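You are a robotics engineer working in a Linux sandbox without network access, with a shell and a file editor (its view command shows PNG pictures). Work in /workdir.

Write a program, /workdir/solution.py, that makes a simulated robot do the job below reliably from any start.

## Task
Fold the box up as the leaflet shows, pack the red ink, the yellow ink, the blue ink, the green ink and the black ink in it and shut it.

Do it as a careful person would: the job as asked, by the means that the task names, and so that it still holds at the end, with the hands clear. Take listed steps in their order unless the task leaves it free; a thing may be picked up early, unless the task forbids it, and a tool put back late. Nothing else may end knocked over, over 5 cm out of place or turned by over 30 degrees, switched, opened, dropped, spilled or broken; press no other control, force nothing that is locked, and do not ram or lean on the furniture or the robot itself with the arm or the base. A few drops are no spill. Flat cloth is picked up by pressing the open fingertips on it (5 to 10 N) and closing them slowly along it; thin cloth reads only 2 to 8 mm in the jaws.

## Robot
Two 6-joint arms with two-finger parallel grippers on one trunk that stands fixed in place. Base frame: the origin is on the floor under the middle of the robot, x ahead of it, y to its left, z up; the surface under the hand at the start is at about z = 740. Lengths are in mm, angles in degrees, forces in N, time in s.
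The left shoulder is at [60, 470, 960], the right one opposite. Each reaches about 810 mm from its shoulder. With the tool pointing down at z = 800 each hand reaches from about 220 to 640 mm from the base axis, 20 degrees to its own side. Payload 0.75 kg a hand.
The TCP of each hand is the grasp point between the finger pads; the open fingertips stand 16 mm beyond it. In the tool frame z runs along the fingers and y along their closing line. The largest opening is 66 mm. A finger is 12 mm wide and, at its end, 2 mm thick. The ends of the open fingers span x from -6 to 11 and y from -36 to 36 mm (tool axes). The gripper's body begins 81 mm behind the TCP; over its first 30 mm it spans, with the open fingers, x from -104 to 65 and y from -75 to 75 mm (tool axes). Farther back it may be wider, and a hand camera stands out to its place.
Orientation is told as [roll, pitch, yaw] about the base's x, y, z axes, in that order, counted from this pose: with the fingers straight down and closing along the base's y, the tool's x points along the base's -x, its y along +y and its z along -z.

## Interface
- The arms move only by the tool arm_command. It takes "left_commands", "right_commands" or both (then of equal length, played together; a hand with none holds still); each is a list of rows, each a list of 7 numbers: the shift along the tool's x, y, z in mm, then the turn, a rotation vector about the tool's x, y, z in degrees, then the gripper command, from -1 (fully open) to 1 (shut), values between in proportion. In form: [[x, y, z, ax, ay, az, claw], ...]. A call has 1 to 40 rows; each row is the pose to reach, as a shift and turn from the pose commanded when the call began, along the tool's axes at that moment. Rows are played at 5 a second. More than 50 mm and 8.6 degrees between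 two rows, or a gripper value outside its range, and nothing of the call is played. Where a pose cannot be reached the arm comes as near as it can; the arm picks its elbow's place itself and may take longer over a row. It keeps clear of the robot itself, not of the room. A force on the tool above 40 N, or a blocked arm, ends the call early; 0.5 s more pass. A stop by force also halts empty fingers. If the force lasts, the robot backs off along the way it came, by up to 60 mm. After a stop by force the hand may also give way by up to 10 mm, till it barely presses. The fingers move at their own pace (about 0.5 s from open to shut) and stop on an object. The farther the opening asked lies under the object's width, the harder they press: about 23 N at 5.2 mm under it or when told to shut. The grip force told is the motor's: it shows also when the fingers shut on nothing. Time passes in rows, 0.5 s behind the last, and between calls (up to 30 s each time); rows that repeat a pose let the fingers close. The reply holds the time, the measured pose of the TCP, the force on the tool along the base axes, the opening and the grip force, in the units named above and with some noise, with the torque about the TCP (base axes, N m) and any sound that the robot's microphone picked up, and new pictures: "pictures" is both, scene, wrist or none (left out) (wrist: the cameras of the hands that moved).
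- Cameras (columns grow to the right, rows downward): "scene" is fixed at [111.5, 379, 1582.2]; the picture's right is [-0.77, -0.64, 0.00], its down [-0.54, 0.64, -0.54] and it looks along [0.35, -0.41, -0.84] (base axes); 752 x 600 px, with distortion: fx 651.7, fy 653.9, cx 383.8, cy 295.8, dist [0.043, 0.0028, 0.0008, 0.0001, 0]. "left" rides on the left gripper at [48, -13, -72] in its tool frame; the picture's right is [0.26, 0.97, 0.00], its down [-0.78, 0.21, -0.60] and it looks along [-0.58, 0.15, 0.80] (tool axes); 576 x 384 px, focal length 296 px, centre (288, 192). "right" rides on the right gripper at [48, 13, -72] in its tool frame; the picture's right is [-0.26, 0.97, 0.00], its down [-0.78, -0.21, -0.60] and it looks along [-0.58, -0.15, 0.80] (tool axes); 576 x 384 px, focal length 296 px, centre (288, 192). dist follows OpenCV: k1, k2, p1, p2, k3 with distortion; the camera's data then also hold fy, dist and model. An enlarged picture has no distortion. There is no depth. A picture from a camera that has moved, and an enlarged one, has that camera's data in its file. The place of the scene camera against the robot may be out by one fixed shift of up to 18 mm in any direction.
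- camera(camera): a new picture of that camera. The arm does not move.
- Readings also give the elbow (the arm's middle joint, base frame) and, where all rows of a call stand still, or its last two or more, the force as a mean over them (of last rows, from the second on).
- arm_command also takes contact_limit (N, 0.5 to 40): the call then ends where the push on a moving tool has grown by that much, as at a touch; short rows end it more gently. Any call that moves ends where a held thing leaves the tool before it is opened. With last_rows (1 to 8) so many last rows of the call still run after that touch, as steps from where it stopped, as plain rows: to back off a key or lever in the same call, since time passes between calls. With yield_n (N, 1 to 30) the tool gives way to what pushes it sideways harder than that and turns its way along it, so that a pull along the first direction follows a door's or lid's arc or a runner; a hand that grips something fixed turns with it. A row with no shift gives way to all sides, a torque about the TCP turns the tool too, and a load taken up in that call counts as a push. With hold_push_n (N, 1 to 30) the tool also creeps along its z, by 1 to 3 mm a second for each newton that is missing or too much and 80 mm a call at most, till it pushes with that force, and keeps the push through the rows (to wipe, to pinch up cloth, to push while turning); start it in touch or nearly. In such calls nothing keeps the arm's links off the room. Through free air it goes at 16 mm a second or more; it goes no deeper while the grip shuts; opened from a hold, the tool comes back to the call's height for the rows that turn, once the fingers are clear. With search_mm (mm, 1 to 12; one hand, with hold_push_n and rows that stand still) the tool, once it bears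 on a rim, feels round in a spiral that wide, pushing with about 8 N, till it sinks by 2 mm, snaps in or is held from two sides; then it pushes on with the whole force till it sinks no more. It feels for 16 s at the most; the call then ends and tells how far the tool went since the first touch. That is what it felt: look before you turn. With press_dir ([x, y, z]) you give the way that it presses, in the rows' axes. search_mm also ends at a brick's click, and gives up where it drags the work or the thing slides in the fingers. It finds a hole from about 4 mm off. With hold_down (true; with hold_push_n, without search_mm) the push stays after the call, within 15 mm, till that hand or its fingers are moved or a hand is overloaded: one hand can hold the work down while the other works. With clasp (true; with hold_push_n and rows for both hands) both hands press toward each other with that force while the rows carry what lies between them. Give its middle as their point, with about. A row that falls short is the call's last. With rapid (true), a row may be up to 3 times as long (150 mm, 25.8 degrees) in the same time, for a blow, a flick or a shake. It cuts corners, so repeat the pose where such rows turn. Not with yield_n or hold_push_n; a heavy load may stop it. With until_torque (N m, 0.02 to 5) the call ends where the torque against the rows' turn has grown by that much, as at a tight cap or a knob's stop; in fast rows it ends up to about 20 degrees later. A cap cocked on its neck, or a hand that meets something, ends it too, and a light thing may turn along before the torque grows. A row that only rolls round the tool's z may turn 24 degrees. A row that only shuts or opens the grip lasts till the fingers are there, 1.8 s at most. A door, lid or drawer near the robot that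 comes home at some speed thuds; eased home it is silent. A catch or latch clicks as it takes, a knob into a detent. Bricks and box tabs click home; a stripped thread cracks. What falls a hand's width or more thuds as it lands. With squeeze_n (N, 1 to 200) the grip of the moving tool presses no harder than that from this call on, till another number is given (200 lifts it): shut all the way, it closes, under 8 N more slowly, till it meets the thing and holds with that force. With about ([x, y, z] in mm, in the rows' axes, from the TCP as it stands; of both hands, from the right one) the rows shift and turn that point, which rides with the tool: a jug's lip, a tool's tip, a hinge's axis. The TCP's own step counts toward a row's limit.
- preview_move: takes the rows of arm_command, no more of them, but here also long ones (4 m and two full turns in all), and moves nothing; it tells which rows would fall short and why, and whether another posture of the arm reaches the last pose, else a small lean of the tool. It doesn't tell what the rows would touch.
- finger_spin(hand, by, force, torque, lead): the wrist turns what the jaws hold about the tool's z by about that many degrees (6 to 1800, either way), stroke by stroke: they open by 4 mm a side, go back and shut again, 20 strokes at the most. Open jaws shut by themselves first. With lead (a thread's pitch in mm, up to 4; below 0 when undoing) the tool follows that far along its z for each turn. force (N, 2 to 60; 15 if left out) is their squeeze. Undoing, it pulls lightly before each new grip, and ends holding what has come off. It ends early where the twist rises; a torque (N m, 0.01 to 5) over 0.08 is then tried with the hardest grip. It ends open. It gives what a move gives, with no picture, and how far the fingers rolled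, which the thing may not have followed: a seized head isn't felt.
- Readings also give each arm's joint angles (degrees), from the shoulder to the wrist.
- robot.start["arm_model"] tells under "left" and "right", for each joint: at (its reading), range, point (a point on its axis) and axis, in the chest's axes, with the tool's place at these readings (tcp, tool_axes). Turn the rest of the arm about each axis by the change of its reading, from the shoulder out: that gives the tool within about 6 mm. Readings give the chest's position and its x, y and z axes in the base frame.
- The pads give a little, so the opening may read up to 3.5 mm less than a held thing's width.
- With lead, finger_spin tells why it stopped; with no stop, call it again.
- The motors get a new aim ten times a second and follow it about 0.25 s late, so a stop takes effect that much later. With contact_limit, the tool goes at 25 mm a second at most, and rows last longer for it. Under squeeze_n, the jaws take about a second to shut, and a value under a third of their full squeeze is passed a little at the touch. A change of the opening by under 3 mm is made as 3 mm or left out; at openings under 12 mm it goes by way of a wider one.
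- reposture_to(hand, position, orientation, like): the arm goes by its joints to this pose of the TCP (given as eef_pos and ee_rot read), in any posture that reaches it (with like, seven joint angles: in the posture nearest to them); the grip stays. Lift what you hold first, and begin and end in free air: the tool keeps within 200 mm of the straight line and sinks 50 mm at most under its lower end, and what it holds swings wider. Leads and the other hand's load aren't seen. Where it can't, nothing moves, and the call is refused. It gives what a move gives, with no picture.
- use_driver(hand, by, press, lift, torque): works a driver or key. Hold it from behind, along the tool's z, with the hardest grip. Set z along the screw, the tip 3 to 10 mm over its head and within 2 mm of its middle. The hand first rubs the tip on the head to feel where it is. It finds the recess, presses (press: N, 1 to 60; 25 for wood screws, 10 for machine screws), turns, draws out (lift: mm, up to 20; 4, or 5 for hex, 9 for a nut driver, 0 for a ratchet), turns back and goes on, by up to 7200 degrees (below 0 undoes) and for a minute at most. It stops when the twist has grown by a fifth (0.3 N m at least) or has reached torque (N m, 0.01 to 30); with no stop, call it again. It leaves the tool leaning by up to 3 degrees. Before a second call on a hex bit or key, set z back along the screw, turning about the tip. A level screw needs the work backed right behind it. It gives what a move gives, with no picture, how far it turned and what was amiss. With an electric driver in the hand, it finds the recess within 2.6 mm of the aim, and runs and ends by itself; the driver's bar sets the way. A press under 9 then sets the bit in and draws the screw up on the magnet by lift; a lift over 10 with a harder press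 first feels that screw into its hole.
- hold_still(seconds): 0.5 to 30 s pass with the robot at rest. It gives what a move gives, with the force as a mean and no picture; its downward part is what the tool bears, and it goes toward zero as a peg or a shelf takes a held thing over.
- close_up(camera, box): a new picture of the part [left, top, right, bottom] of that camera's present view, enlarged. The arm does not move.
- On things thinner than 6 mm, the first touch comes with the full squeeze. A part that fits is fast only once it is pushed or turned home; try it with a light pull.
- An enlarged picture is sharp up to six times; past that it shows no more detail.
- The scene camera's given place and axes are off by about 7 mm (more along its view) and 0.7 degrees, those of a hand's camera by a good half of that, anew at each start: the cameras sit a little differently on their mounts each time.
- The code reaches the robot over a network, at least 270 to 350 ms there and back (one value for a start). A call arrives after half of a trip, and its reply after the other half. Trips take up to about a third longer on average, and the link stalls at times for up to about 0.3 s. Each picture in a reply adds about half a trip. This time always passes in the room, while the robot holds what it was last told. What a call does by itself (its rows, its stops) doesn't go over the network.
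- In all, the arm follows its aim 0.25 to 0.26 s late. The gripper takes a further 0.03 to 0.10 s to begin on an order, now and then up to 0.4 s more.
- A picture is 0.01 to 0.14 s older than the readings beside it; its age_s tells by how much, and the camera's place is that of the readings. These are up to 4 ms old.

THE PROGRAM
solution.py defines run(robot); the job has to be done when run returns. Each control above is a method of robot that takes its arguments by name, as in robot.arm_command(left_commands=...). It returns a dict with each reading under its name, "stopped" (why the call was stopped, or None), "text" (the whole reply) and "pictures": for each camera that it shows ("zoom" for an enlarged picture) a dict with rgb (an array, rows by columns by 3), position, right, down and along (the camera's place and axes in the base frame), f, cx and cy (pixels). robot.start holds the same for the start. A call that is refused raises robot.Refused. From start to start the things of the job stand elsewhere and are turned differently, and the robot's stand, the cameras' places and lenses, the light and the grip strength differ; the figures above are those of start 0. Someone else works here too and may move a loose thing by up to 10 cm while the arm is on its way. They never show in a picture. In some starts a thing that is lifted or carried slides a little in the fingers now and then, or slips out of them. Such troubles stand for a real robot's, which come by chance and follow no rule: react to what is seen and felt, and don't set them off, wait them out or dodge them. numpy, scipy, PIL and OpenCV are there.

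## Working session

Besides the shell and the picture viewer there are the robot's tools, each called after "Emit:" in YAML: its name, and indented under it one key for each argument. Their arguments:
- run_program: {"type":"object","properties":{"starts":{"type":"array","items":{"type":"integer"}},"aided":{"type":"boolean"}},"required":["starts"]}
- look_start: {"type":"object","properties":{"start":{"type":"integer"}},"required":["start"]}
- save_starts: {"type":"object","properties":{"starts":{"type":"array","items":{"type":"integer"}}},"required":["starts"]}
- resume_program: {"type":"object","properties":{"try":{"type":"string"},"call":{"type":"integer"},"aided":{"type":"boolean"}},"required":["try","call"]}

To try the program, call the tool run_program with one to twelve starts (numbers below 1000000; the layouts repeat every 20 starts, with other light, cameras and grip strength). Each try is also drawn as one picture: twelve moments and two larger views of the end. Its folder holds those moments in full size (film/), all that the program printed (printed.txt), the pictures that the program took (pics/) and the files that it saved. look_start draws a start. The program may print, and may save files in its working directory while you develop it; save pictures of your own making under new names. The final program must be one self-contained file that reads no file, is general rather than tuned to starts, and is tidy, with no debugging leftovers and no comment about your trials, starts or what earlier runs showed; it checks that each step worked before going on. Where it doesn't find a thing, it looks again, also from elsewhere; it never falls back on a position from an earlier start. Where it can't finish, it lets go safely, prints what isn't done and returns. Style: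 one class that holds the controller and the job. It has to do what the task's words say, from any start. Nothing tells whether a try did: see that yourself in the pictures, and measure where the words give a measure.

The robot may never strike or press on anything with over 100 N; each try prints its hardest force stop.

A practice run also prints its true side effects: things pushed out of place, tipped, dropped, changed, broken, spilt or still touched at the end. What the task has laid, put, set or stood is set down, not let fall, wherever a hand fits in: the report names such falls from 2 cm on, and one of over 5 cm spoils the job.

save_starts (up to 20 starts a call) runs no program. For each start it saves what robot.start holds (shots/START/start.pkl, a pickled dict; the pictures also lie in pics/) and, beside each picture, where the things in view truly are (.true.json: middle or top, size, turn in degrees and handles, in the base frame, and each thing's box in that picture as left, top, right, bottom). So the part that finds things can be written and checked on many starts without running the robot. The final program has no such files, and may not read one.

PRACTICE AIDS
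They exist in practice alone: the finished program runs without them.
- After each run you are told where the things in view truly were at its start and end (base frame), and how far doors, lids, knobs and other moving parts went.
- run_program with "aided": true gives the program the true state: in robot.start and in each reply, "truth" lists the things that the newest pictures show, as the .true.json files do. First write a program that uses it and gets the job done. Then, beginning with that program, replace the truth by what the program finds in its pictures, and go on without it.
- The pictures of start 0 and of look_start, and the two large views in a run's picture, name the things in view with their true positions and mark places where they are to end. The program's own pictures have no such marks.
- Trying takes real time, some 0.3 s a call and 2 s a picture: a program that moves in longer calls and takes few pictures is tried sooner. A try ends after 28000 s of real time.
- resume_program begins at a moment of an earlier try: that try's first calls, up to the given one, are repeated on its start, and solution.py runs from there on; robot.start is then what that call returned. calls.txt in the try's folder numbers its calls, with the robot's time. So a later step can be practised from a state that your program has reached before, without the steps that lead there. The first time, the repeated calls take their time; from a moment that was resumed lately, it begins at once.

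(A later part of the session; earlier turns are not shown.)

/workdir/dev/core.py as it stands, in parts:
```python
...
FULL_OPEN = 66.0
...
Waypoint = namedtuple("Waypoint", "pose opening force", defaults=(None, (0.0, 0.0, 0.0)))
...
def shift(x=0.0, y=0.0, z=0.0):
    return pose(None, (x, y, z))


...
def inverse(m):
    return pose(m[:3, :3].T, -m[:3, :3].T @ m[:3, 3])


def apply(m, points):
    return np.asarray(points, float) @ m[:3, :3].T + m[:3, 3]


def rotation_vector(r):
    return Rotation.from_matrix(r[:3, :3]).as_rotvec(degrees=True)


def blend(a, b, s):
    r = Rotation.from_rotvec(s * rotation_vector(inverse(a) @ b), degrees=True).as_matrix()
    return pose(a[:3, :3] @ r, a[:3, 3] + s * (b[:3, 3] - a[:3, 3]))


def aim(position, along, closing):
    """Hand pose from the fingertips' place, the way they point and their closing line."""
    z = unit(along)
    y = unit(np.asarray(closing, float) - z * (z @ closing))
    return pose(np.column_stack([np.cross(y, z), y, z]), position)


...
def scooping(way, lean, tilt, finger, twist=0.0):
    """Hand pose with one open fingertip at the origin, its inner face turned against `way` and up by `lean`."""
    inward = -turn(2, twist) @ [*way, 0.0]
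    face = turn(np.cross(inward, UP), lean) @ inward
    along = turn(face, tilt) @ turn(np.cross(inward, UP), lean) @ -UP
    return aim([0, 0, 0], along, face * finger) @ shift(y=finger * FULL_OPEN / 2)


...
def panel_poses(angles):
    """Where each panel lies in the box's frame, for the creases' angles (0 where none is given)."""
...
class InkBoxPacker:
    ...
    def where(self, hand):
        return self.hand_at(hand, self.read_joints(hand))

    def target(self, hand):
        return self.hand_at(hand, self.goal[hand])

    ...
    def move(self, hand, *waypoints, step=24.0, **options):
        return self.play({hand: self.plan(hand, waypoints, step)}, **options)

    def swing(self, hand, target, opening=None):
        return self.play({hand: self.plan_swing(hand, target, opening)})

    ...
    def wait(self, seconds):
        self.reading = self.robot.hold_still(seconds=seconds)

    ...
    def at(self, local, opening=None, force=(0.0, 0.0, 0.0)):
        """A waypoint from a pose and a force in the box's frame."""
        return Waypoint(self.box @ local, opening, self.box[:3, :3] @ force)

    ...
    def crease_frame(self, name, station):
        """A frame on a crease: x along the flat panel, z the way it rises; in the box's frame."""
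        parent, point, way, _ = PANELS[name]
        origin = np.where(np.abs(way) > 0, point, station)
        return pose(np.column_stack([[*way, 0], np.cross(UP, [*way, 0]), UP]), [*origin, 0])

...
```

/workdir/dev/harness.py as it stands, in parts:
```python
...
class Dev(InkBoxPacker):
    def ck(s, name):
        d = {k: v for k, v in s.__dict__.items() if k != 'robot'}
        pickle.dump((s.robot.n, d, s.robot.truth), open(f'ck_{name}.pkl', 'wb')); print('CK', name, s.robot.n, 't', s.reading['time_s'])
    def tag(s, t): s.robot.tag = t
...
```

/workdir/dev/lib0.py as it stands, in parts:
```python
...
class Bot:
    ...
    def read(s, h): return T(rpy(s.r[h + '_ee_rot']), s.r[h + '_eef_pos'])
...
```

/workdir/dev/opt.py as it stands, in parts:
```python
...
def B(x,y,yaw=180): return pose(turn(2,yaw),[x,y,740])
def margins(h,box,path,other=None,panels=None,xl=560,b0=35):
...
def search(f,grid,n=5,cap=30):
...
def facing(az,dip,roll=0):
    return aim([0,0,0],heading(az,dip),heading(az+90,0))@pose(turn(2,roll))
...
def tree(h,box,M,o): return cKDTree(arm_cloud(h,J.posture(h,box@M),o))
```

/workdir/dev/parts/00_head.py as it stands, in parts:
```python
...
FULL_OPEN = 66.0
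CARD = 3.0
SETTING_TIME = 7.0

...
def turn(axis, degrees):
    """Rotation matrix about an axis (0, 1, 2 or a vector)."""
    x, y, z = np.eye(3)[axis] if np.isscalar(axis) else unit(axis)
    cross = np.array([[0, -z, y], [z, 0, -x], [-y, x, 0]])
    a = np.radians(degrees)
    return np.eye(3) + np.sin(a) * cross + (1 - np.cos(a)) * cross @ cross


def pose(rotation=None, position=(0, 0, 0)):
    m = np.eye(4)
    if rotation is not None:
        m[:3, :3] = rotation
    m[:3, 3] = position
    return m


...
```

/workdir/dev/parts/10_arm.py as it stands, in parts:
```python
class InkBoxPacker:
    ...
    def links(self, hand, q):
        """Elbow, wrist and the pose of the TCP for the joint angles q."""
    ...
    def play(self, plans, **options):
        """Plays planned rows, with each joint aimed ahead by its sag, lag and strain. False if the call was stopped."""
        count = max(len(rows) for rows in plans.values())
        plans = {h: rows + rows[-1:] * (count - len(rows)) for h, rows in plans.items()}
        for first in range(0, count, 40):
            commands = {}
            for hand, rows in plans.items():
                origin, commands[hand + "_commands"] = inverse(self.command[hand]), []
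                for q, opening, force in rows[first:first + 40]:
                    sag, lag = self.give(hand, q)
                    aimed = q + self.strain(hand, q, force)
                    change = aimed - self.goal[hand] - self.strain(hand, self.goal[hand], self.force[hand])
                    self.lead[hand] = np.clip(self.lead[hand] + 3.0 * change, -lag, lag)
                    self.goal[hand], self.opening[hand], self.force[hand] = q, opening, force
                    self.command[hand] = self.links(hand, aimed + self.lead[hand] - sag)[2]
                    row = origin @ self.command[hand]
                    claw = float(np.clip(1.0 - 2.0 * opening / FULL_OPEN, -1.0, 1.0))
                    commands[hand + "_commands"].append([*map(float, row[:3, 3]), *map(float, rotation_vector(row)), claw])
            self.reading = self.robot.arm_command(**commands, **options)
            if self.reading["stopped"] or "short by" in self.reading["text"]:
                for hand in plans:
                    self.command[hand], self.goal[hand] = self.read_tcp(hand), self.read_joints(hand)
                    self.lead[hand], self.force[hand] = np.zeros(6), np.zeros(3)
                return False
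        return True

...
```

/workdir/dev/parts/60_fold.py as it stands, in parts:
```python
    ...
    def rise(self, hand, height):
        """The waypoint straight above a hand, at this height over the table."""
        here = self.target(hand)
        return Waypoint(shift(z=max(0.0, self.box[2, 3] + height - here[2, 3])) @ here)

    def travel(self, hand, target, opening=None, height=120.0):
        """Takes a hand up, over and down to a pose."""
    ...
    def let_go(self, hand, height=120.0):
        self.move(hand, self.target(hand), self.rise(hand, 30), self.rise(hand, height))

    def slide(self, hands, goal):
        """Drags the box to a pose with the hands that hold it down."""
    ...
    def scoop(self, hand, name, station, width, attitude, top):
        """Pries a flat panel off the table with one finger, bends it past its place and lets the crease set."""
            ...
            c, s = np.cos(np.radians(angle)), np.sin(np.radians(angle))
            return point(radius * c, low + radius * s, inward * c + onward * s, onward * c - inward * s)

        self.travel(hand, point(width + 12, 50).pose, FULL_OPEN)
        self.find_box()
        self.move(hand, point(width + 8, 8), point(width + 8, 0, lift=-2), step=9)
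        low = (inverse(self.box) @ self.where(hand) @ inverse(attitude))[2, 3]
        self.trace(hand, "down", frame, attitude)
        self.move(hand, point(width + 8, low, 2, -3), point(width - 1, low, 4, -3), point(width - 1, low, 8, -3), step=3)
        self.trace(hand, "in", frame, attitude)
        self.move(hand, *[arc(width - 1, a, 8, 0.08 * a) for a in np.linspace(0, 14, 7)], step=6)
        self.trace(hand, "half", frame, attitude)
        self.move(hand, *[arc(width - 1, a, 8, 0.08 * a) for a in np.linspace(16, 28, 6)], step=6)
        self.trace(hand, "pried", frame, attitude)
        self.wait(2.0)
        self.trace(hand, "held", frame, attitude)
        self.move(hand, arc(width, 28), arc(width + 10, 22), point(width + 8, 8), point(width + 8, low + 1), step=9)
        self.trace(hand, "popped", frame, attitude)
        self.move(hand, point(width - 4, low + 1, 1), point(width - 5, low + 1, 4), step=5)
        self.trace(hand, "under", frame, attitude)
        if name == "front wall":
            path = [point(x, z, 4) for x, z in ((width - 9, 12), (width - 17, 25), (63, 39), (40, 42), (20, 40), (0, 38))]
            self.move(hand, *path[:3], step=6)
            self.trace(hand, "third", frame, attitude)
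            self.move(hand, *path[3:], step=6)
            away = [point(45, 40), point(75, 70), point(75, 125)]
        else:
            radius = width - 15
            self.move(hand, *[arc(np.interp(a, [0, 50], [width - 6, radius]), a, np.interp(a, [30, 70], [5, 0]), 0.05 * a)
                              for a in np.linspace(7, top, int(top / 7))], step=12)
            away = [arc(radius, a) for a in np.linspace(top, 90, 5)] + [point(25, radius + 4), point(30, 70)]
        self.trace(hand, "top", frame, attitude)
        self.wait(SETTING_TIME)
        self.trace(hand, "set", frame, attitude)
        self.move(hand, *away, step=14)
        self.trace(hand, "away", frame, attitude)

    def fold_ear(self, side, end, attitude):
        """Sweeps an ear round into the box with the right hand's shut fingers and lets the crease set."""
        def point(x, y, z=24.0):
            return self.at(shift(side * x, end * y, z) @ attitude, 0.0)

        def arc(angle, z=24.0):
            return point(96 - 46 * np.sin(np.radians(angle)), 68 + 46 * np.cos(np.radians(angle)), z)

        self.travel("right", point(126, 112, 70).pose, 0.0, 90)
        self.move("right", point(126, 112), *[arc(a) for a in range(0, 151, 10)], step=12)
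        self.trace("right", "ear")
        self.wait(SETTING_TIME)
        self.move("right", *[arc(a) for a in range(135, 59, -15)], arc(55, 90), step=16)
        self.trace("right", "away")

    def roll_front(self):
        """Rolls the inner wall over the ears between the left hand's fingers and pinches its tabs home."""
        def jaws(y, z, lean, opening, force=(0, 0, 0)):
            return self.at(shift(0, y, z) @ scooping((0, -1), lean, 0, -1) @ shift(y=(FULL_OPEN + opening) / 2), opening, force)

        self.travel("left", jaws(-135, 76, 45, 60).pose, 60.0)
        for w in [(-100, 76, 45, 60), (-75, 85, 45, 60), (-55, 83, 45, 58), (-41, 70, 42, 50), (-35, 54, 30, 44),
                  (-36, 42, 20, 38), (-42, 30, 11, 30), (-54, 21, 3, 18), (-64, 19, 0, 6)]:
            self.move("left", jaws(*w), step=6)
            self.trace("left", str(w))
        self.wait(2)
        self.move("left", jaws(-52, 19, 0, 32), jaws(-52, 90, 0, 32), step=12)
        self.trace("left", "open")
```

Emit:
resume_program:
  try: "018_start11"
  call: 119
  aided: true

```text
start 11: the program ran to its end; ended at 277 s after 13 calls; force stops 0; side effects: inkbox inner is still touched; inkbox left side is still touched; inkbox left front ear is still touched; picture: runs/019_start11/film.png
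truly, at the start (base frame, mm): box middle [357.0, -140.0, 741.0], turned -172.0 degrees; red ink middle [418.0, 112.0, 750.0], turned 122.0 degrees; box inside top [357.0, -141.0, 743.0], turned -172.0 degrees; yellow ink middle [327.0, 200.0, 750.0], turned 66.0 degrees; blue ink middle [513.0, 68.0, 750.0], turned 91.0 degrees; green ink middle [403.0, 196.0, 750.0], turned -58.0 degrees; box front wall middle [343.0, -45.0, 741.0], turned to -0.0 degrees (shut 90.0, open 0.0); box wall top middle [339.0, -18.0, 741.0], turned to -0.0 degrees (shut 90.0, open 0.0); box inner wall middle [335.0, 9.0, 741.0], turned to 0.0 degrees (shut 90.0, open 0.0); box right front ear middle [229.0, -59.0, 741.0], turned to -0.0 degrees (shut 90.0, open 0.0); box right side middle [242.0, -156.0, 741.0], turned to 0.0 degrees (shut 90.0, open 0.0); box left front ear middle [457.0, -27.0, 741.0], turned to -0.0 degrees (shut 90.0, open 0.0); box left side middle [471.0, -123.0, 741.0], turned to 0.0 degrees (shut 90.0, open 0.0); box back wall middle [370.0, -234.0, 741.0], turned to -0.0 degrees (shut 90.0, open 0.0); box right back ear middle [256.0, -250.0, 741.0], turned to 0.0 degrees (shut 90.0, open 0.0); box left back ear middle [484.0, -218.0, 741.0], turned to 0.0 degrees (shut 90.0, open 0.0)
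truly, at the end (base frame, mm): box middle [371.0, -138.0, 741.0], turned -176.0 degrees; red ink middle [418.0, 112.0, 750.0], turned 122.0 degrees; box inside top [372.0, -140.0, 743.0], turned -176.0 degrees; yellow ink middle [327.0, 200.0, 750.0], turned 66.0 degrees; black ink middle [572.0, 154.0, 750.0], turned 37.0 degrees; box inner wall middle [361.0, 11.0, 741.0], turned to 0.4 degrees (shut 90.0, open 0.0); box wall top middle [363.0, -15.0, 741.0], turned to -0.4 degrees (shut 90.0, open 0.0); box left front ear middle [440.0, -36.0, 760.0], turned to -5.8 degrees (shut 90.0, open 0.0); box front wall middle [365.0, -43.0, 741.0], turned to -0.0 degrees (shut 90.0, open 0.0); box left side middle [445.0, -133.0, 758.0], turned to 137.8 degrees (shut 90.0, open 0.0); box right front ear middle [250.0, -49.0, 742.0], turned to 0.2 degrees (shut 90.0, open 0.0); box left back ear middle [452.0, -228.0, 759.0], turned to -3.4 degrees (shut 90.0, open 0.0); box back wall middle [378.0, -234.0, 741.0], turned to 0.0 degrees (shut 90.0, open 0.0); box right side middle [256.0, -146.0, 742.0], turned to 0.3 degrees (shut 90.0, open 0.0); box right back ear middle [263.0, -241.0, 742.0], turned to 1.1 degrees (shut 90.0, open 0.0); box left lid wing middle [489.0, -320.0, 742.0], turned to 0.3 degrees (shut 90.0, open 0.0)
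truly, parts that move: box front wall turns from 90 (shut) to 0 (open) degrees: -0 at the start, -4.9 to 0.8 on the way, -0 at the end; box wall top turns from 90 (shut) to 0 (open) degrees: -0 at the start, -0.4 to 1.4 on the way, -0.4 at the end; box inner wall turns from 90 (shut) to 0 (open) degrees: 0 at the start, 0 to 2.4 on the way, 0.4 at the end; box right front ear turns from 90 (shut) to 0 (open) degrees: -0 at the start, -0 to 0.2 on the way, 0.2 at the end; box right side turns from 90 (shut) to 0 (open) degrees: 0 at the start, 0 to 10.3 on the way, 0.3 at the end; box left front ear turns from 90 (shut) to 0 (open) degrees: -0 at the start, -5.8 to 7.4 on the way, -5.8 at the end; box left side turns from 90 (shut) to 0 (open) degrees: 0 at the start, 0 to 137.8 on the way, 137.8 at the end; box back wall turns from 90 (shut) to 0 (open) degrees: -0 at the start, -0 to 1.3 on the way, 0 at the end
120 down [-126 -113   23] F [-2  0  3] ls=73 d(0 0 -0) 
121 down | ls=73 | ([373.0, -138.0, 742.0], -176.0, 0)
122 0 [ -99 -112   24] F [-14  -8  -4] lfe=4 ls=103 d(0 0 -0) 
123 15 [ -88 -111   25] F [-13  -9  -4] fw=-1 iw=1 lfe=5 ls=115 d(0 0 -0) 
124 a | fw=-1 iw=1 lfe=5 ls=115 | ([373.0, -138.0, 742.0], -176.0, 0)
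126 30 [ -78 -107   27] F [-11  -6  -4] bw=1 fw=-3 iw=2 lfe=6 ls=124 wt=1 d(0 0 -0) 
127 45 [ -70 -102   32] F [-14  -9   0] bw=1 fw=-5 iw=2 lbe=-1 lfe=7 ls=130 rbe=1 wt=1 d(0 0 -0) 
128 a | bw=1 fw=-5 iw=2 lbe=-1 lfe=7 ls=130 rbe=1 wt=1 | ([373.0, -138.0, 743.0], -176.0, 1)
130 60 [-67 -94  37] F [-14 -10   1] bw=1 fw=-5 iw=2 lbe=-2 lfe=7 ls=131 rbe=1 wt=1 d(0 0 -0) 
131 75 [-62 -82  38] F [-12  -5   1] lbe=-1 ls=136 rbe=1 d(1 -0 -0) 
132 90 [-61 -72  36] F [-14 -11  -2] lbe=-3 lfe=-5 ls=138 rbe=1 d(2 -0 -0) 
CK end 132 t 276.5
```

```bash
cd /workdir/dev; cat > x8.py <<'E'
def experiment(s):
    hand, width = 'right', 48.3
    frame = s.crease_frame('near side', 52); attitude = scooping((1, 0), 12, 3, -1, 15)
    def point(x, z, push=0.0, lift=0.0):
        return s.at(shift(*apply(frame, [x, 0, z])) @ attitude, FULL_OPEN, frame[:3, :3] @ [-push, 0, lift])
    def arc(radius, angle, inward=0.0, onward=0.0):
        c, n = np.cos(np.radians(angle)), np.sin(np.radians(angle))
        return point(radius * c, low + radius * n, inward * c + onward * n, onward * c - inward * n)
    def tr(n): s.trace(hand, n, frame, attitude); print('      L', s.reading['left_force'], s.robot.truth['box']['tilt'], s.robot.truth['box right side']['now'], s.robot.truth['box right side']['centre'])
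    low = (inverse(s.box) @ s.where(hand) @ inverse(attitude))[2, 3]
    s.move('left', Waypoint(s.target('left'), None, (-8, 0, -22)))
    s.move(hand, point(width + 8, low, 2, -3), point(width - 1, low, 4, -3), point(width - 1, low, 13, -3), step=3); tr('in')
    for a in range(0, 37, 3):
        s.move(hand, arc(width - 1, a, 13, min(3, a * .3)), step=2); tr(str(a))
    s.move(hand, arc(width, 36), arc(width + 10, 30), step=9); tr('off')
E
python3 build.py x8.py 18 92
```

```text
resume 018_start11 call 92
```

Emit:
resume_program:
  try: "018_start11"
  call: 92
  aided: true

```text
start 11: the program ran to its end; ended at 222 s after 16 calls; force stops 0; side effects: inkbox is still touched; picture: runs/020_start11/film.png
truly, at the start (base frame, mm): box middle [357.0, -140.0, 741.0], turned -172.0 degrees; red ink middle [418.0, 112.0, 750.0], turned 122.0 degrees; box inside top [357.0, -141.0, 743.0], turned -172.0 degrees; yellow ink middle [327.0, 200.0, 750.0], turned 66.0 degrees; blue ink middle [513.0, 68.0, 750.0], turned 91.0 degrees; green ink middle [403.0, 196.0, 750.0], turned -58.0 degrees; box front wall middle [343.0, -45.0, 741.0], turned to -0.0 degrees (shut 90.0, open 0.0); box wall top middle [339.0, -18.0, 741.0], turned to -0.0 degrees (shut 90.0, open 0.0); box inner wall middle [335.0, 9.0, 741.0], turned to 0.0 degrees (shut 90.0, open 0.0); box right front ear middle [229.0, -59.0, 741.0], turned to -0.0 degrees (shut 90.0, open 0.0); box right side middle [242.0, -156.0, 741.0], turned to 0.0 degrees (shut 90.0, open 0.0); box left front ear middle [457.0, -27.0, 741.0], turned to -0.0 degrees (shut 90.0, open 0.0); box left side middle [471.0, -123.0, 741.0], turned to 0.0 degrees (shut 90.0, open 0.0); box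 back wall middle [370.0, -234.0, 741.0], turned to -0.0 degrees (shut 90.0, open 0.0); box right back ear middle [256.0, -250.0, 741.0], turned to 0.0 degrees (shut 90.0, open 0.0); box left back ear middle [484.0, -218.0, 741.0], turned to 0.0 degrees (shut 90.0, open 0.0)
truly, at the end (base frame, mm): box middle [415.0, -145.0, 741.0], turned -180.0 degrees; red ink middle [418.0, 112.0, 750.0], turned 122.0 degrees; box inside top [415.0, -147.0, 743.0], turned -180.0 degrees; yellow ink middle [327.0, 200.0, 750.0], turned 66.0 degrees; blue ink middle [513.0, 68.0, 750.0], turned 91.0 degrees; green ink middle [403.0, 196.0, 750.0], turned -58.0 degrees; black ink middle [572.0, 154.0, 750.0], turned 37.0 degrees; box front wall middle [415.0, -49.0, 742.0], turned to 0.8 degrees (shut 90.0, open 0.0); box right side middle [300.0, -146.0, 744.0], turned to 5.4 degrees (shut 90.0, open 0.0); box wall top middle [415.0, -22.0, 742.0], turned to -0.1 degrees (shut 90.0, open 0.0); box right back ear middle [300.0, -241.0, 744.0], turned to 0.1 degrees (shut 90.0, open 0.0); box inner wall middle [415.0, 5.0, 743.0], turned to 0.0 degrees (shut 90.0, open 0.0); box right front ear middle [299.0, -48.0, 744.0], turned to 0.1 degrees (shut 90.0, open 0.0); box left front ear middle [513.0, -47.0, 764.0], turned to 0.0 degrees (shut 90.0, open 0.0); box left side middle [514.0, -145.0, 765.0], turned to 73.0 degrees (shut 90.0, open 0.0); box back wall middle [416.0, -241.0, 741.0], turned to 0.0 degrees (shut 90.0, open 0.0)
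truly, parts that move: box front wall turns from 90 (shut) to 0 (open) degrees: -0 at the start, -0 to 0.8 on the way, 0.8 at the end; box wall top turns from 90 (shut) to 0 (open) degrees: -0 at the start, -0.1 to -0 on the way, -0.1 at the end; box inner wall turns from 90 (shut) to 0 (open) degrees: 0 at the start, 0 to 0 on the way, 0 at the end; box right front ear turns from 90 (shut) to 0 (open) degrees: -0 at the start, -0 to 0.1 on the way, 0.1 at the end; box right side turns from 90 (shut) to 0 (open) degrees: 0 at the start, 0 to 24.1 on the way, 5.4 at the end; box left front ear turns from 90 (shut) to 0 (open) degrees: -0 at the start, -0 to -0 on the way, 0 at the end; box left side turns from 90 (shut) to 0 (open) degrees: 0 at the start, 0 to 73.1 on the way, 73 at the end; box back wall turns from 90 (shut) to 0 (open) degrees: -0 at the start, -0 to -0 on the way, 0 at the end
94 in [49  1  2] F [15  7  2] fw=1 ls=73 d(-1 -0 -0) 
      L [2.0, 3.4, 27.7] 0 0.4 [298.0, -144.0, 742.0]
95 0 [49 -1  2] F [14  8 -4] fw=1 ls=73 rs=1 d(-2 -0 1) 
      L [2.4, 4.3, 27.5] 0 0.7 [298.0, -145.0, 742.0]
96 3 [49 -1  2] F [11  4 -8] fw=1 ls=73 rs=1 d(-2 -0 1) 
      L [2.2, 3.5, 27.4] 0 1.3 [298.0, -145.0, 742.0]
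97 6 [49  0  4] F [11  2 -9] fw=1 ls=73 rs=4 d(-2 -1 1) 
      L [1.6, 3.3, 26.1] 0 3.8 [299.0, -145.0, 743.0]
98 9 [48  0  7] F [11  3 -9] fw=1 ls=73 rs=7 d(-2 -1 1) 
      L [2.4, 3.9, 27.6] 0 6.9 [299.0, -145.0, 744.0]
99 12 [49  0  9] F [ 10   4 -10] fw=1 ls=73 rs=10 d(-3 -1 1) 
      L [3.4, 3.3, 26.8] 0 9.5 [299.0, -145.0, 745.0]
100 15 [49  1 11] F [ 10   2 -10] fw=1 ls=73 rs=12 d(-3 -1 1) 
      L [4.1, 2.1, 26.4] 0 11.8 [300.0, -145.0, 746.0]
101 18 [48  1 13] F [  8   1 -10] fw=1 ls=73 rs=15 d(-3 -1 1) 
      L [3.0, 2.4, 27.7] 0 14.6 [300.0, -145.0, 748.0]
102 21 [47  1 15] F [ 9  2 -9] fw=1 ls=73 rs=17 d(-3 -1 1) 
      L [3.2, 2.2, 26.3] 0 16.6 [300.0, -145.0, 748.0]
103 24 [46  1 17] F [  8   0 -10] fw=1 ls=73 rs=19 d(-3 -1 1) 
      L [4.2, 1.6, 26.0] 0 19.1 [301.0, -146.0, 749.0]
104 27 [46  1 19] F [  9   2 -10] fw=1 ls=73 rs=21 d(-3 -1 1) 
      L [4.5, 1.6, 26.3] 0 21.3 [301.0, -146.0, 750.0]
105 30 [45  1 21] F [ 8  1 -9] fw=1 ls=73 rs=24 d(-3 -1 1) 
      L [4.2, 1.4, 26.7] 0 24.1 [302.0, -146.0, 751.0]
106 33 [36  0 28] F [ 0 -1 -7] fw=1 ls=73 rs=5 d(-3 -1 1) 
      L [3.5, 3.6, 27.7] 0 5.4 [300.0, -146.0, 744.0]
107 36 [35  0 29] F [ 0  1 -7] fw=1 ls=73 rs=5 d(-3 -1 1) 
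      L [3.7, 2.7, 27.0] 0 5.4 [300.0, -146.0, 744.0]
108 off [54 -2 31] F [-6 -7 -4] fw=1 ls=73 rs=5 d(-3 -1 1) 
      L [3.1, 2.0, 27.8] 0 5.4 [300.0, -146.0, 744.0]
CK end 108 t 222.0
```

```bash
cd /workdir/dev; cat > o2.py <<'E'
from opt import *
Y=(-170,-120)
hold=(80,50,-90)
for side,end,x0 in ((1,-1,425),(1,1,425),(-1,-1,355),(-1,1,355)):
    hx=-20*side if end<0 else 0
    print(side,end,margins('left',B(x0,-170),[(shift(hx,-150,3)@facing(*hold),0)]))
    T={y0:tree('left',B(x0,y0),shift(hx,-150,3)@facing(*hold),0) for y0 in Y}
    def f(lean,tilt,flip,tw):
        for y0 in T: yield margins('right',B(x0,y0),[(shift(side*x,end*y,z)@scooping((side,0),l,tilt,flip,tw),66) for x,y,z,l in((135,114,70,lean),(118,114,12,lean),(96,114,12,lean),(48,68,12,0),(60,35,12,-10))],T[y0])
    search(f,[(18,),(-30,-15,0,15,30),(1,-1),(-30,-15,0,15,30)],4)
E
python3 o2.py | sed 's/np.float64//g; s/\(\.[0-9]\)[0-9]*/\1/g'
```

```text
1 -1 {'reach': (41.7), 'q5': (58.5), 'roll': 99, 'plat': 99, 'leaf': (24.6), 'hand': 99, 'box': 99, 'low': (26.0)}
   (18, 15, -1, -30) q5=36 plat=36 hand=30
   (18, 30, 1, 30) q5=28 hand=35 low=39
   (18, 30, -1, 30) q5=28 roll=41 hand=34 low=44
   (18, 15, -1, -15) q5=29 plat=41 hand=26
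1 1 {'reach': (53.1), 'q5': (54.0), 'roll': 99, 'plat': 99, 'leaf': (42.7), 'hand': 99, 'box': 99, 'low': (26.0)}
   (18, -15, -1, -30) 
   (18, -15, -1, -15) 
   (18, -15, -1, 0) hand=39
   (18, 30, 1, 30) q5=38 low=39
-1 -1 {'reach': (91.6), 'q5': (37.7), 'roll': 99, 'plat': (96.0), 'leaf': 99, 'hand': 99, 'box': 99, 'low': (26.0)}
   (18, -15, 1, -30) reach=32 q5=28 hand=20
   (18, -30, 1, 0) reach=35 q5=14 low=39
   (18, -30, -1, 0) reach=37 q5=14 low=39
   (18, -15, -1, -15) reach=9 q5=21 roll=10 hand=29
-1 1 {'reach': (84.4), 'q5': (40.9), 'roll': 99, 'plat': 99, 'leaf': 99, 'hand': 99, 'box': 99, 'low': (26.0)}
   (18, 0, 1, -30) 
   (18, 0, 1, -15) q5=43
   (18, 15, 1, 15) q5=44
   (18, 15, 1, 30) q5=42
```

```bash
cd /workdir/dev; python3 - <<'E'
s=open('parts/60_fold.py').read()
a=s.index("        self.move(hand, point(width + 8, low, 2, -3)")
b=s.index('        self.trace(hand, "popped"')
s=s[:a]+'''        self.move(hand, point(width + 8, low, 2, -3), point(width - 1, low, 4, -3), point(width - 1, low, 13, -3), step=3)
        self.trace(hand, "in", frame, attitude)
        self.move(hand, *[arc(width - 1, a, 13, min(5.0, 0.5 * a)) for a in np.linspace(0, 26, 12)], step=6)
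        self.trace(hand, "pried", frame, attitude)
        self.wait(1.5)
        self.trace(hand, "held", frame, attitude)
        self.move(hand, arc(width, 24), arc(width + 10, 20), point(width + 8, 8), point(width + 8, low + 1), step=9)
'''+s[b:]
s=s.replace("0.05 * a)\n                              for a in np.linspace(7, top","5.0 if a < 80 else 7.0)\n                              for a in np.linspace(7, top")
a=s.index("    def fold_ear")
b=s.index("    def roll_front")
s=s[:a]+'''    def fold_ear(self, side, end, stance, top):
        """Sweeps an ear round into the box with a finger of the right hand, low down, and lets the crease set."""
        name = "near" if side > 0 else "far"
        ear = f"{name} {'back' if end > 0 else 'front'} ear"
        tilt, finger, twist = stance

        def point(angle, push=0.0, gap=0.0, lift=0.0):
            panel = panel_poses({name + " side": 78.0, ear: angle})[ear]
            attitude = scooping((side, 0), np.interp(angle, [30, 130], [18, -8]), tilt, finger, twist)
            inward = panel[:3, 2]
            lead = (apply(attitude, FINGER * [1, -finger, 1]) @ inward).max()
            tip = apply(panel, [side * 103.0, end * 114.0, 0.0]) - (lead + gap) * inward
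            return self.at(shift(*tip[:2], 12.0 + lift) @ attitude, FULL_OPEN, push * inward)

        self.travel("right", point(0, gap=32, lift=55).pose, FULL_OPEN, 110)
        self.find_box()
        self.move("right", point(0, gap=20), point(0, gap=2), *[point(a, 3) for a in np.linspace(10, 40, 4)], step=10)
        self.trace("right", "40")
        self.move("right", *[point(a, 3) for a in np.linspace(50, 90, 5)], step=10)
        self.trace("right", "90")
        self.move("right", *[point(a, 3) for a in np.linspace(100, top, 5)], step=10)
        self.trace("right", "ear")
        self.wait(SETTING_TIME)
        self.move("right", *[point(a) for a in np.linspace(top - 15, 55, 6)], point(55, gap=10, lift=70), step=16)
        self.trace("right", "away")

'''+s[b:]
open('parts/60_fold.py','w').write(s)
s=open('parts/00_head.py').read()
s=s.replace("CARD = 3.0\n","# Corners of the last 34 mm of an open finger, from the point between the fingertips.\nFINGER = np.array([(x, y, 0.0) for x in (-4.8, 4.8) for y in (33.0, 35.7)] + [(x, y, -34.0) for x in (-16.8, 13.2) for y in (36.2, 45.8)])\nCARD = 3.0\n")
open('parts/00_head.py','w').write(s)
E
cat > x7.py <<'E'
def B(x, y, yaw=180): return pose(turn(2, yaw), [x, y, 740])
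def experiment(s):
    H = s.target('left'); s.move('left', Waypoint(H, None, (-7, 0, -22)))
    s.tag('near'); s.scoop('right', 'near side', 52, 48.3, scooping((1, 0), 12, 3, -1, 15), 136)
    s.move('right', s.rise('right', 120)); s.find_box()
    s.ck('sides')
    s.tag('hold'); s.swing('right', s.box @ shift(40, 140, 150) @ facing(270, 65, 0)); s.let_go('left'); s.hold('left', (0, -150), facing(80, 50, -90))
    for side, end, st in ((1, 1, (-15, -1, -15)), (1, -1, (15, -1, -30)), (-1, -1, (-15, 1, -30)), (-1, 1, (0, 1, -15))):
        if (side, end) == (-1, -1): s.tag('slide'); s.slide(['left'], B(355, -140)); s.trace('left', 'slid'); s.find_box()
        s.tag(f'ear{side}{end}'); s.fold_ear(side, end, st, 140); s.move('right', s.rise('right', 130)); s.find_box()
    s.ck('ears')
E
python3 build.py x7.py 15 83; python3 geom.py
```

```text
resume 015_start11 call 83
ROW LIMIT left_commands 51.77433177518763 5.329373261503551
 llow=37
near rplat=20 hands=26
hold llow=31
ear11 
ear1-1 rplat=29 hands=9[32, -83, 19]
slide llow=31 hands=42
ear-1-1 hands=1[-49, -140, 89]
ear-11 hands=18[-60, -115, 126]
time 150
```

```bash
cd /workdir/dev; python3 - <<'E'
s=open('parts/10_arm.py').read()
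s=s.replace("""                    self.command[hand] = self.links(hand, aimed + self.lead[hand] - sag)[2]
""","""                    wanted = self.links(hand, aimed + self.lead[hand] - sag)[2]
                    way = inverse(self.command[hand]) @ wanted
                    length = max(1.0, np.linalg.norm(way[:3, 3]) / 46.0, np.linalg.norm(rotation_vector(way)) / 8.0)
                    self.command[hand] = blend(self.command[hand], wanted, 1.0 / length)
""")
open('parts/10_arm.py','w').write(s)
s=open('x7.py').read()
s=s.replace("s.hold('left', (0, -150)","s.hold('left', (-20, -158)")
s=s.replace("s.trace('left', 'slid'); s.find_box()","s.trace('left', 'slid'); s.find_box(); s.let_go('left', 40); s.hold('left', (30, -158), facing(80, 50, -90))")
s=s.replace("if (side, end) == (-1, -1): s.tag('slide');","if (side, end) == (-1, -1): s.tag('slide'); s.swing('right', s.box @ shift(40, 140, 150) @ facing(270, 65, 0));")
open('x7.py','w').write(s)
E
python3 build.py x7.py 15 83; python3 geom.py
```

```text
resume 015_start11 call 83
 llow=37
near rplat=20 hands=26
hold llow=31
ear11 
ear1-1 rplat=29 hands=24
slide llow=31
ear-1-1 hands=5[-43, -131, 19]
ear-11 hands=44
time 163
```

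```bash
cd /workdir/dev; sed -i 's/(30, -158)/(58, -158)/' x7.py; python3 build.py x7.py 15 83; python3 geom.py
```

```text
resume 015_start11 call 83
 llow=37
near rplat=20 hands=26
hold llow=31
ear11 
ear1-1 rplat=29 hands=24
slide llow=31
ear-1-1 hands=10[-26, -120, 15]
ear-11 
time 164
```

Emit:
resume_program:
  try: "015_start11"
  call: 83
  aided: true

```text
start 11: the program ran to its end; ended at 324 s after 70 calls; force stops 1, the hardest at 40 N; side effects: none; picture: runs/021_start11/film.png
truly, at the start (base frame, mm): box middle [357.0, -140.0, 741.0], turned -172.0 degrees; red ink middle [418.0, 112.0, 750.0], turned 122.0 degrees; box inside top [357.0, -141.0, 743.0], turned -172.0 degrees; yellow ink middle [327.0, 200.0, 750.0], turned 66.0 degrees; blue ink middle [513.0, 68.0, 750.0], turned 91.0 degrees; green ink middle [403.0, 196.0, 750.0], turned -58.0 degrees; box front wall middle [343.0, -45.0, 741.0], turned to -0.0 degrees (shut 90.0, open 0.0); box wall top middle [339.0, -18.0, 741.0], turned to -0.0 degrees (shut 90.0, open 0.0); box inner wall middle [335.0, 9.0, 741.0], turned to 0.0 degrees (shut 90.0, open 0.0); box right front ear middle [229.0, -59.0, 741.0], turned to -0.0 degrees (shut 90.0, open 0.0); box right side middle [242.0, -156.0, 741.0], turned to 0.0 degrees (shut 90.0, open 0.0); box left front ear middle [457.0, -27.0, 741.0], turned to -0.0 degrees (shut 90.0, open 0.0); box left side middle [471.0, -123.0, 741.0], turned to 0.0 degrees (shut 90.0, open 0.0); box back wall middle [370.0, -234.0, 741.0], turned to -0.0 degrees (shut 90.0, open 0.0); box right back ear middle [256.0, -250.0, 741.0], turned to 0.0 degrees (shut 90.0, open 0.0); box left back ear middle [484.0, -218.0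, 741.0], turned to 0.0 degrees (shut 90.0, open 0.0)
truly, at the end (base frame, mm): box middle [460.0, -113.0, 742.0], turned -171.0 degrees; red ink middle [418.0, 112.0, 750.0], turned 122.0 degrees; box inside top [460.0, -114.0, 743.0], turned -171.0 degrees; yellow ink middle [327.0, 200.0, 750.0], turned 66.0 degrees; blue ink middle [520.0, 92.0, 750.0], turned 104.0 degrees; green ink middle [403.0, 196.0, 750.0], turned -58.0 degrees; black ink middle [572.0, 154.0, 750.0], turned 37.0 degrees; box inner wall middle [437.0, 36.0, 742.0], turned to 0.1 degrees (shut 90.0, open 0.0); box wall top middle [441.0, 9.0, 742.0], turned to -0.1 degrees (shut 90.0, open 0.0); box front wall middle [445.0, -18.0, 742.0], turned to -0.0 degrees (shut 90.0, open 0.0); box right front ear middle [377.0, -48.0, 773.0], turned to 74.6 degrees (shut 90.0, open 0.0); box left front ear middle [543.0, -2.0, 764.0], turned to -0.0 degrees (shut 90.0, open 0.0); box right back ear middle [380.0, -220.0, 766.0], turned to 10.5 degrees (shut 90.0, open 0.0); box right side middle [361.0, -127.0, 764.0], turned to 71.2 degrees (shut 90.0, open 0.0); box lid middle [487.0, -297.0, 741.0], turned to 0.0 degrees (shut 90.0, open 0.0); box back wall middle [474.0, -207.0, 742.0], turned to -0.0 degrees (shut 90.0, open 0.0)
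truly, parts that move: box front wall turns from 90 (shut) to 0 (open) degrees: -0 at the start, -0.1 to 1.9 on the way, -0 at the end; box wall top turns from 90 (shut) to 0 (open) degrees: -0 at the start, -0.1 to 0.4 on the way, -0.1 at the end; box inner wall turns from 90 (shut) to 0 (open) degrees: 0 at the start, 0 to 0.3 on the way, 0.1 at the end; box right front ear turns from 90 (shut) to 0 (open) degrees: -0 at the start, -1.3 to 131.7 on the way, 74.6 at the end; box right side turns from 90 (shut) to 0 (open) degrees: 0 at the start, 0 to 126.4 on the way, 71.2 at the end; box left front ear turns from 90 (shut) to 0 (open) degrees: -0 at the start, -0 to -0 on the way, -0 at the end; box left side turns from 90 (shut) to 0 (open) degrees: 0 at the start, 0 to 73.1 on the way, 72.8 at the end; box back wall turns from 90 (shut) to 0 (open) degrees: -0 at the start, -9.7 to -0 on the way, -0 at the end
ls=73 rs=22 d(-3 -1 1) 
95 held [45  1 20] F [11  3 -6] fw=1 ls=73 rs=24 d(-3 -1 1) 
96 popped [59 -3  4] F [ 0 -2  4] fw=1 ls=73 rs=7 d(-3 -1 1) 
97 under [48 -3  4] F [9 5 4] fw=1 ls=73 rs=7 d(-3 -1 1) 
98 top [-11  -5  25] F [7 3 8] fw=1 ls=73 rs=122 d(-9 -3 5) 
99 set [-13  -5  25] F [6 2 6] fw=1 ls=73 rs=126 d(-9 -3 5) 
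100 away [43 -8 69] F [ 0  1 -6] fw=1 ls=73 rs=74 d(-9 -3 5) 
CK sides 105 t 231.4
117 40 [ 49 120  22] F [9 5 4] ls=73? rbe=22 rs=94 d(0 0 -0) 
118 90 [ 42 120  14] F [21 21 13] bw=-9 fw=2 ls=73? lid=7 rbe=25 rfe=-0 rs=112 d(-15 -2 3) 
   ! 119 ear11 ['stopped in row 5 (right hand): the force on the tool passed its limit at 40 N (the readings are from after the stop); the commanded pose is now the measured one']
119 ear [ 46 121  10] F [-5 -4  2] bw=-10 fw=2 ls=73? lid=7 rbe=25 rfe=-1 rs=113 d(-21 -6 4) 
121 away [ 97 151  97] F [-3 -1 -6] ls=73? rbe=11 rfe=-1 rs=74 d(-44 -29 4) 
133 40 [ 29 -89  35] F [9 8 2] ls=73 rbe=11 rfe=51 rs=79 d(0 0 0) 
134 90 [ 12 -69  26] F [6 3 2] ls=73 rbe=11 rfe=87 rs=86 d(0 0 0) 
135 ear [ 15 -31  18] F [-11  -8  -4] ls=73 rbe=11 rfe=132 rs=74 d(0 0 0) 
137 away [ 31 -93 101] F [-1  0 -6] ls=73 rbe=10 rfe=75 rs=71 d(0 0 0) 
144 slid [  84 -125   13] F [-2  3 -5] ls=73? rbe=10 rfe=75 rs=71 d(-96 -27 9) 
Traceback (most recent call last):
  File "solution.py", line 700, in run
    try: experiment(job)
         ~~~~~~~~~~^^^^^
  File "solution.py", line 728, in experiment
    s.tag(f'ear{side}{end}'); s.fold_ear(side, end, st, 140); s.move('right', s.rise('right', 130)); s.find_box()
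                              ~~~~~~~~~~^^^^^^^^^^^^^^^^^^^^
  File "solution.py", line 628, in fold_ear
    self.travel("right", point(0, gap=32, lift=55).pose, FULL_OPEN, 110)
    ~~~~~~~~~~~^^^^^^^^^^^^^^^^^^^^^^^^^^^^^^^^^^^^^^^^^^^^^^^^^^^^^^^^^
  File "solution.py", line 534, in travel
    self.swing(hand, above, opening)
    ~~~~~~~~~~^^^^^^^^^^^^^^^^^^^^^^
  File "solution.py", line 353, in swing
    return self.play({hand: self.plan_swing(hand, target, opening)})
                            ~~~~~~~~~~~~~~~^^^^^^^^^^^^^^^^^^^^^^^
  File "solution.py", line 300, in plan_swing
    start, end, count = self.goal[hand], self.posture(hand, target), 1
                                         ~~~~~~~~~~~~^^^^^^^^^^^^^^
  File "solution.py", line 315, in posture
    raise OutOfReach(f"the {hand} hand cannot reach {np.round(target[:3, 3])}")
<run_path>.OutOfReach: the right hand cannot reach [545.  34. 850.]

CK end 153 t 323.9
```

```bash
cd /workdir/dev; cat > o2.py <<'E'
from opt import *
Y=(-170,-135)
def path(side,end,tilt,flip,top=140):
    name='near' if side>0 else 'far'; ear=f"{name} {'back' if end>0 else 'front'} ear"
    g=aim([side*(91.5+26),end*(68+34),1.5],turn(2,tilt*side*end)@[-side,0,0],[0,0,flip])
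    P=lambda a,sd=85: panel_poses({name+' side':sd,ear:a})[ear]@g
    return [(shift(z=60)@P(0,76),40),(P(0,76),40)]+[(P(a),3) for a in np.linspace(0,top,6)]
for side,end,x0 in ((1,-1,365),(1,1,365),(-1,-1,365),(-1,1,365)):
  for hold,hx in (((80,50,-90),-50*side),((85,54,0),-50*side)) if end<0 else (((80,50,-90),0),):
    try: T={y0:tree('left',B(x0,y0),shift(hx,-158,3)@facing(*hold),0) for y0 in Y}
    except OutOfReach: print(side,end,hold,'no'); continue
    print(side,end,hold,{k:round(v) for k,v in margins('left',B(x0,-170),[(shift(hx,-158,3)@facing(*hold),0)]).items() if v<45})
    def f(tilt,flip):
        for y0 in T: yield margins('right',B(x0,y0),path(side,end,tilt,flip),T[y0])
    search(f,[(-20,-10,0,10,20),(1,-1)],3)
print(path(-1,-1,10,1)[2][0].round(2))
E
python3 o2.py | sed 's/np.float64//g; s/\(\.[0-9][0-9]\)[0-9]*/\1/g'
```

```text
1 -1 (80, 50, -90) {'low': 26}
   (0, -1) plat=8 hand=27
   (-10, -1) q5=31 plat=3
   (10, -1) plat=2 hand=3
1 -1 (85, 54, 0) {'low': 30}
   (-10, -1) q5=31 plat=3 hand=21
   (0, -1) plat=8 hand=1
   (-20, -1) q5=8 roll=36 plat=0
1 1 (80, 50, -90) {'q5': 43, 'low': 26}
   (-10, -1) q5=16 roll=2 plat=2
   (10, 1) q5=-2 roll=7 plat=2
   (-20, -1) q5=-5 roll=37 plat=0
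-1 -1 (80, 50, -90) {'q5': 35, 'low': 26}
   none
-1 -1 (85, 54, 0) {'q5': 28, 'low': 30}
   none
-1 1 (80, 50, -90) {'q5': 43, 'low': 26}
   (-10, 1) leaf=43
   (0, 1) leaf=44
   (10, 1) leaf=43
[[  -0.    1.    0.  -94.]
 [   1.    0.    0. -102.]
 [   0.    0.   -1.   27.]
 [   0.    0.    0.    1.]]
```

```bash
cd /workdir/dev; cat > o2.py <<'E'
from opt import *
def pt(side,end,lean,tilt,finger,twist,angle,gap=0,lift=0):
    name='near' if side>0 else 'far'; ear=f"{name} {'back' if end>0 else 'front'} ear"
    panel = panel_poses({name + " side": 80.0, ear: angle})[ear]
    att = scooping((side, 0), np.interp(angle, [60, 130], [lean, -5]), tilt, finger, twist)
    inward = panel[:3, 2]; d=apply(att, FINGER * [1, -finger, 1]) @ inward
    tip = apply(panel, [side * 103.0, end * 114.0, 0.0]) - (d.max() + gap) * inward
    return shift(*tip[:2], 12.0 + lift) @ att, d[:4].max()-d[4:].max()
hold=(80,50,-90)
for side,end,x0,Y in ((1,-1,425,(-170,-130)),(1,1,425,(-170,-130)),(-1,-1,350,(-220,)),(-1,1,350,(-220,))):
    hx=-45*side if end<0 else 0
    T={y0:tree('left',B(x0,y0),shift(hx,-158,3)@facing(*hold),0) for y0 in Y}
    print(side,end,{k:round(v) for k,v in margins('left',B(x0,Y[0]),[(shift(hx,-158,3)@facing(*hold),0)]).items() if v<45})
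    def f(*p):
        lead=min(pt(side,end,*p,a)[1] for a in (0,20,40,55))
        if lead<-2: yield None
        for y0 in T:
            m=margins('right',B(x0,y0),[(pt(side,end,*p,*a)[0],66) for a in ((0,32,100),(0,20),(0,),(45,),(90,),(140,))],T[y0])
            yield m and dict(m,lead=25+2*lead)
    search(f,[(18,25),(-20,-10,0,10,20),(1,-1),np.array([0,15,30,45])*side*end],4)
E
python3 o2.py | sed 's/np.float64//g; s/np.int64//g'
```

```text
1 -1 {'reach': 29, 'leaf': 2, 'low': 26}
   (25, 10, -1, (-45)) q5=41 plat=34 hand=27 lead=31
   (25, 10, -1, (-30)) plat=30 hand=26 lead=37
   (18, 10, -1, (-45)) q5=41 hand=26 lead=25
   (25, 10, -1, (-15)) q5=41 plat=32 hand=25 lead=26
1 1 {'leaf': 43, 'low': 26}
   (18, -20, -1, (30)) q5=34 plat=31 lead=21
   (25, -10, -1, (15)) q5=24 plat=31 lead=21
   (25, -20, -1, (30)) q5=31 plat=21 lead=27
   (18, -10, -1, (30)) q5=17 plat=41 lead=27
-1 -1 {'q5': 34, 'low': 26}
   (18, -20, 1, (30)) reach=41 q5=30 leaf=43 hand=33 lead=25
   (18, -10, -1, (30)) reach=38 q5=24 hand=27 lead=27
   (18, -20, -1, (30)) reach=41 q5=30 leaf=41 hand=44 lead=21
   (25, -10, -1, (15)) reach=22 q5=13 leaf=41 hand=29 lead=21
-1 1 {'q5': 42, 'low': 26}
   (25, 0, 1, (-30)) q5=44 lead=36
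   (25, 10, 1, (-30)) q5=39 leaf=38 lead=34
   (25, 0, 1, (-15)) q5=40 lead=30
   (18, 10, 1, (-45)) leaf=34 lead=30
```

```bash
cd /workdir/dev; python3 - <<'E'
s=open('parts/60_fold.py').read()
s=s.replace("tilt, finger, twist = stance","lean, tilt, finger, twist = stance").replace("np.interp(angle, [30, 130], [18, -8])","np.interp(angle, [60, 130], [lean, -5])").replace('" side": 78.0','" side": 80.0')
open('parts/60_fold.py','w').write(s)
E
cat > x7.py <<'E'
def B(x, y, yaw=180): return pose(turn(2, yaw), [x, y, 740])
def experiment(s):
    s.tag('hold'); s.swing('right', s.box @ shift(40, 140, 150) @ facing(270, 65, 0)); s.let_go('left'); s.find_box(); s.hold('left', (-20, -158), facing(80, 50, -90))
    for side, end, st in ((1, 1, (22, -15, -1, 30)), (1, -1, (25, 10, -1, -30)), (-1, -1, (20, -15, -1, 30)), (-1, 1, (25, 0, 1, -30))):
        if (side, end) == (-1, -1):
            s.tag('slide'); s.swing('right', s.box @ shift(40, 140, 150) @ facing(270, 65, 0)); s.let_go('left', 40); s.hold('left', (0, -158), facing(80, 50, -90))
            s.slide(['left'], B(350, -220)); s.trace('left', 'slid'); s.find_box(); s.let_go('left', 40); s.hold('left', (45, -158), facing(80, 50, -90))
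        s.tag(f'ear{side}{end}'); s.fold_ear(side, end, st, 140); s.move('right', s.rise('right', 130)); s.find_box()
    s.ck('ears')
E
python3 build.py x7.py 21 sides; python3 geom.py
```

```text
resume 021_start11 call 105
hold llow=31
ear11 rplat=35 r-dq=-12[27, 78, 22]
ear1-1 rplat=20[91, -99, 26] hands=17[23, -69, 21]
slide llow=31
ear-1-1 hands=33
ear-11 
time 142
```

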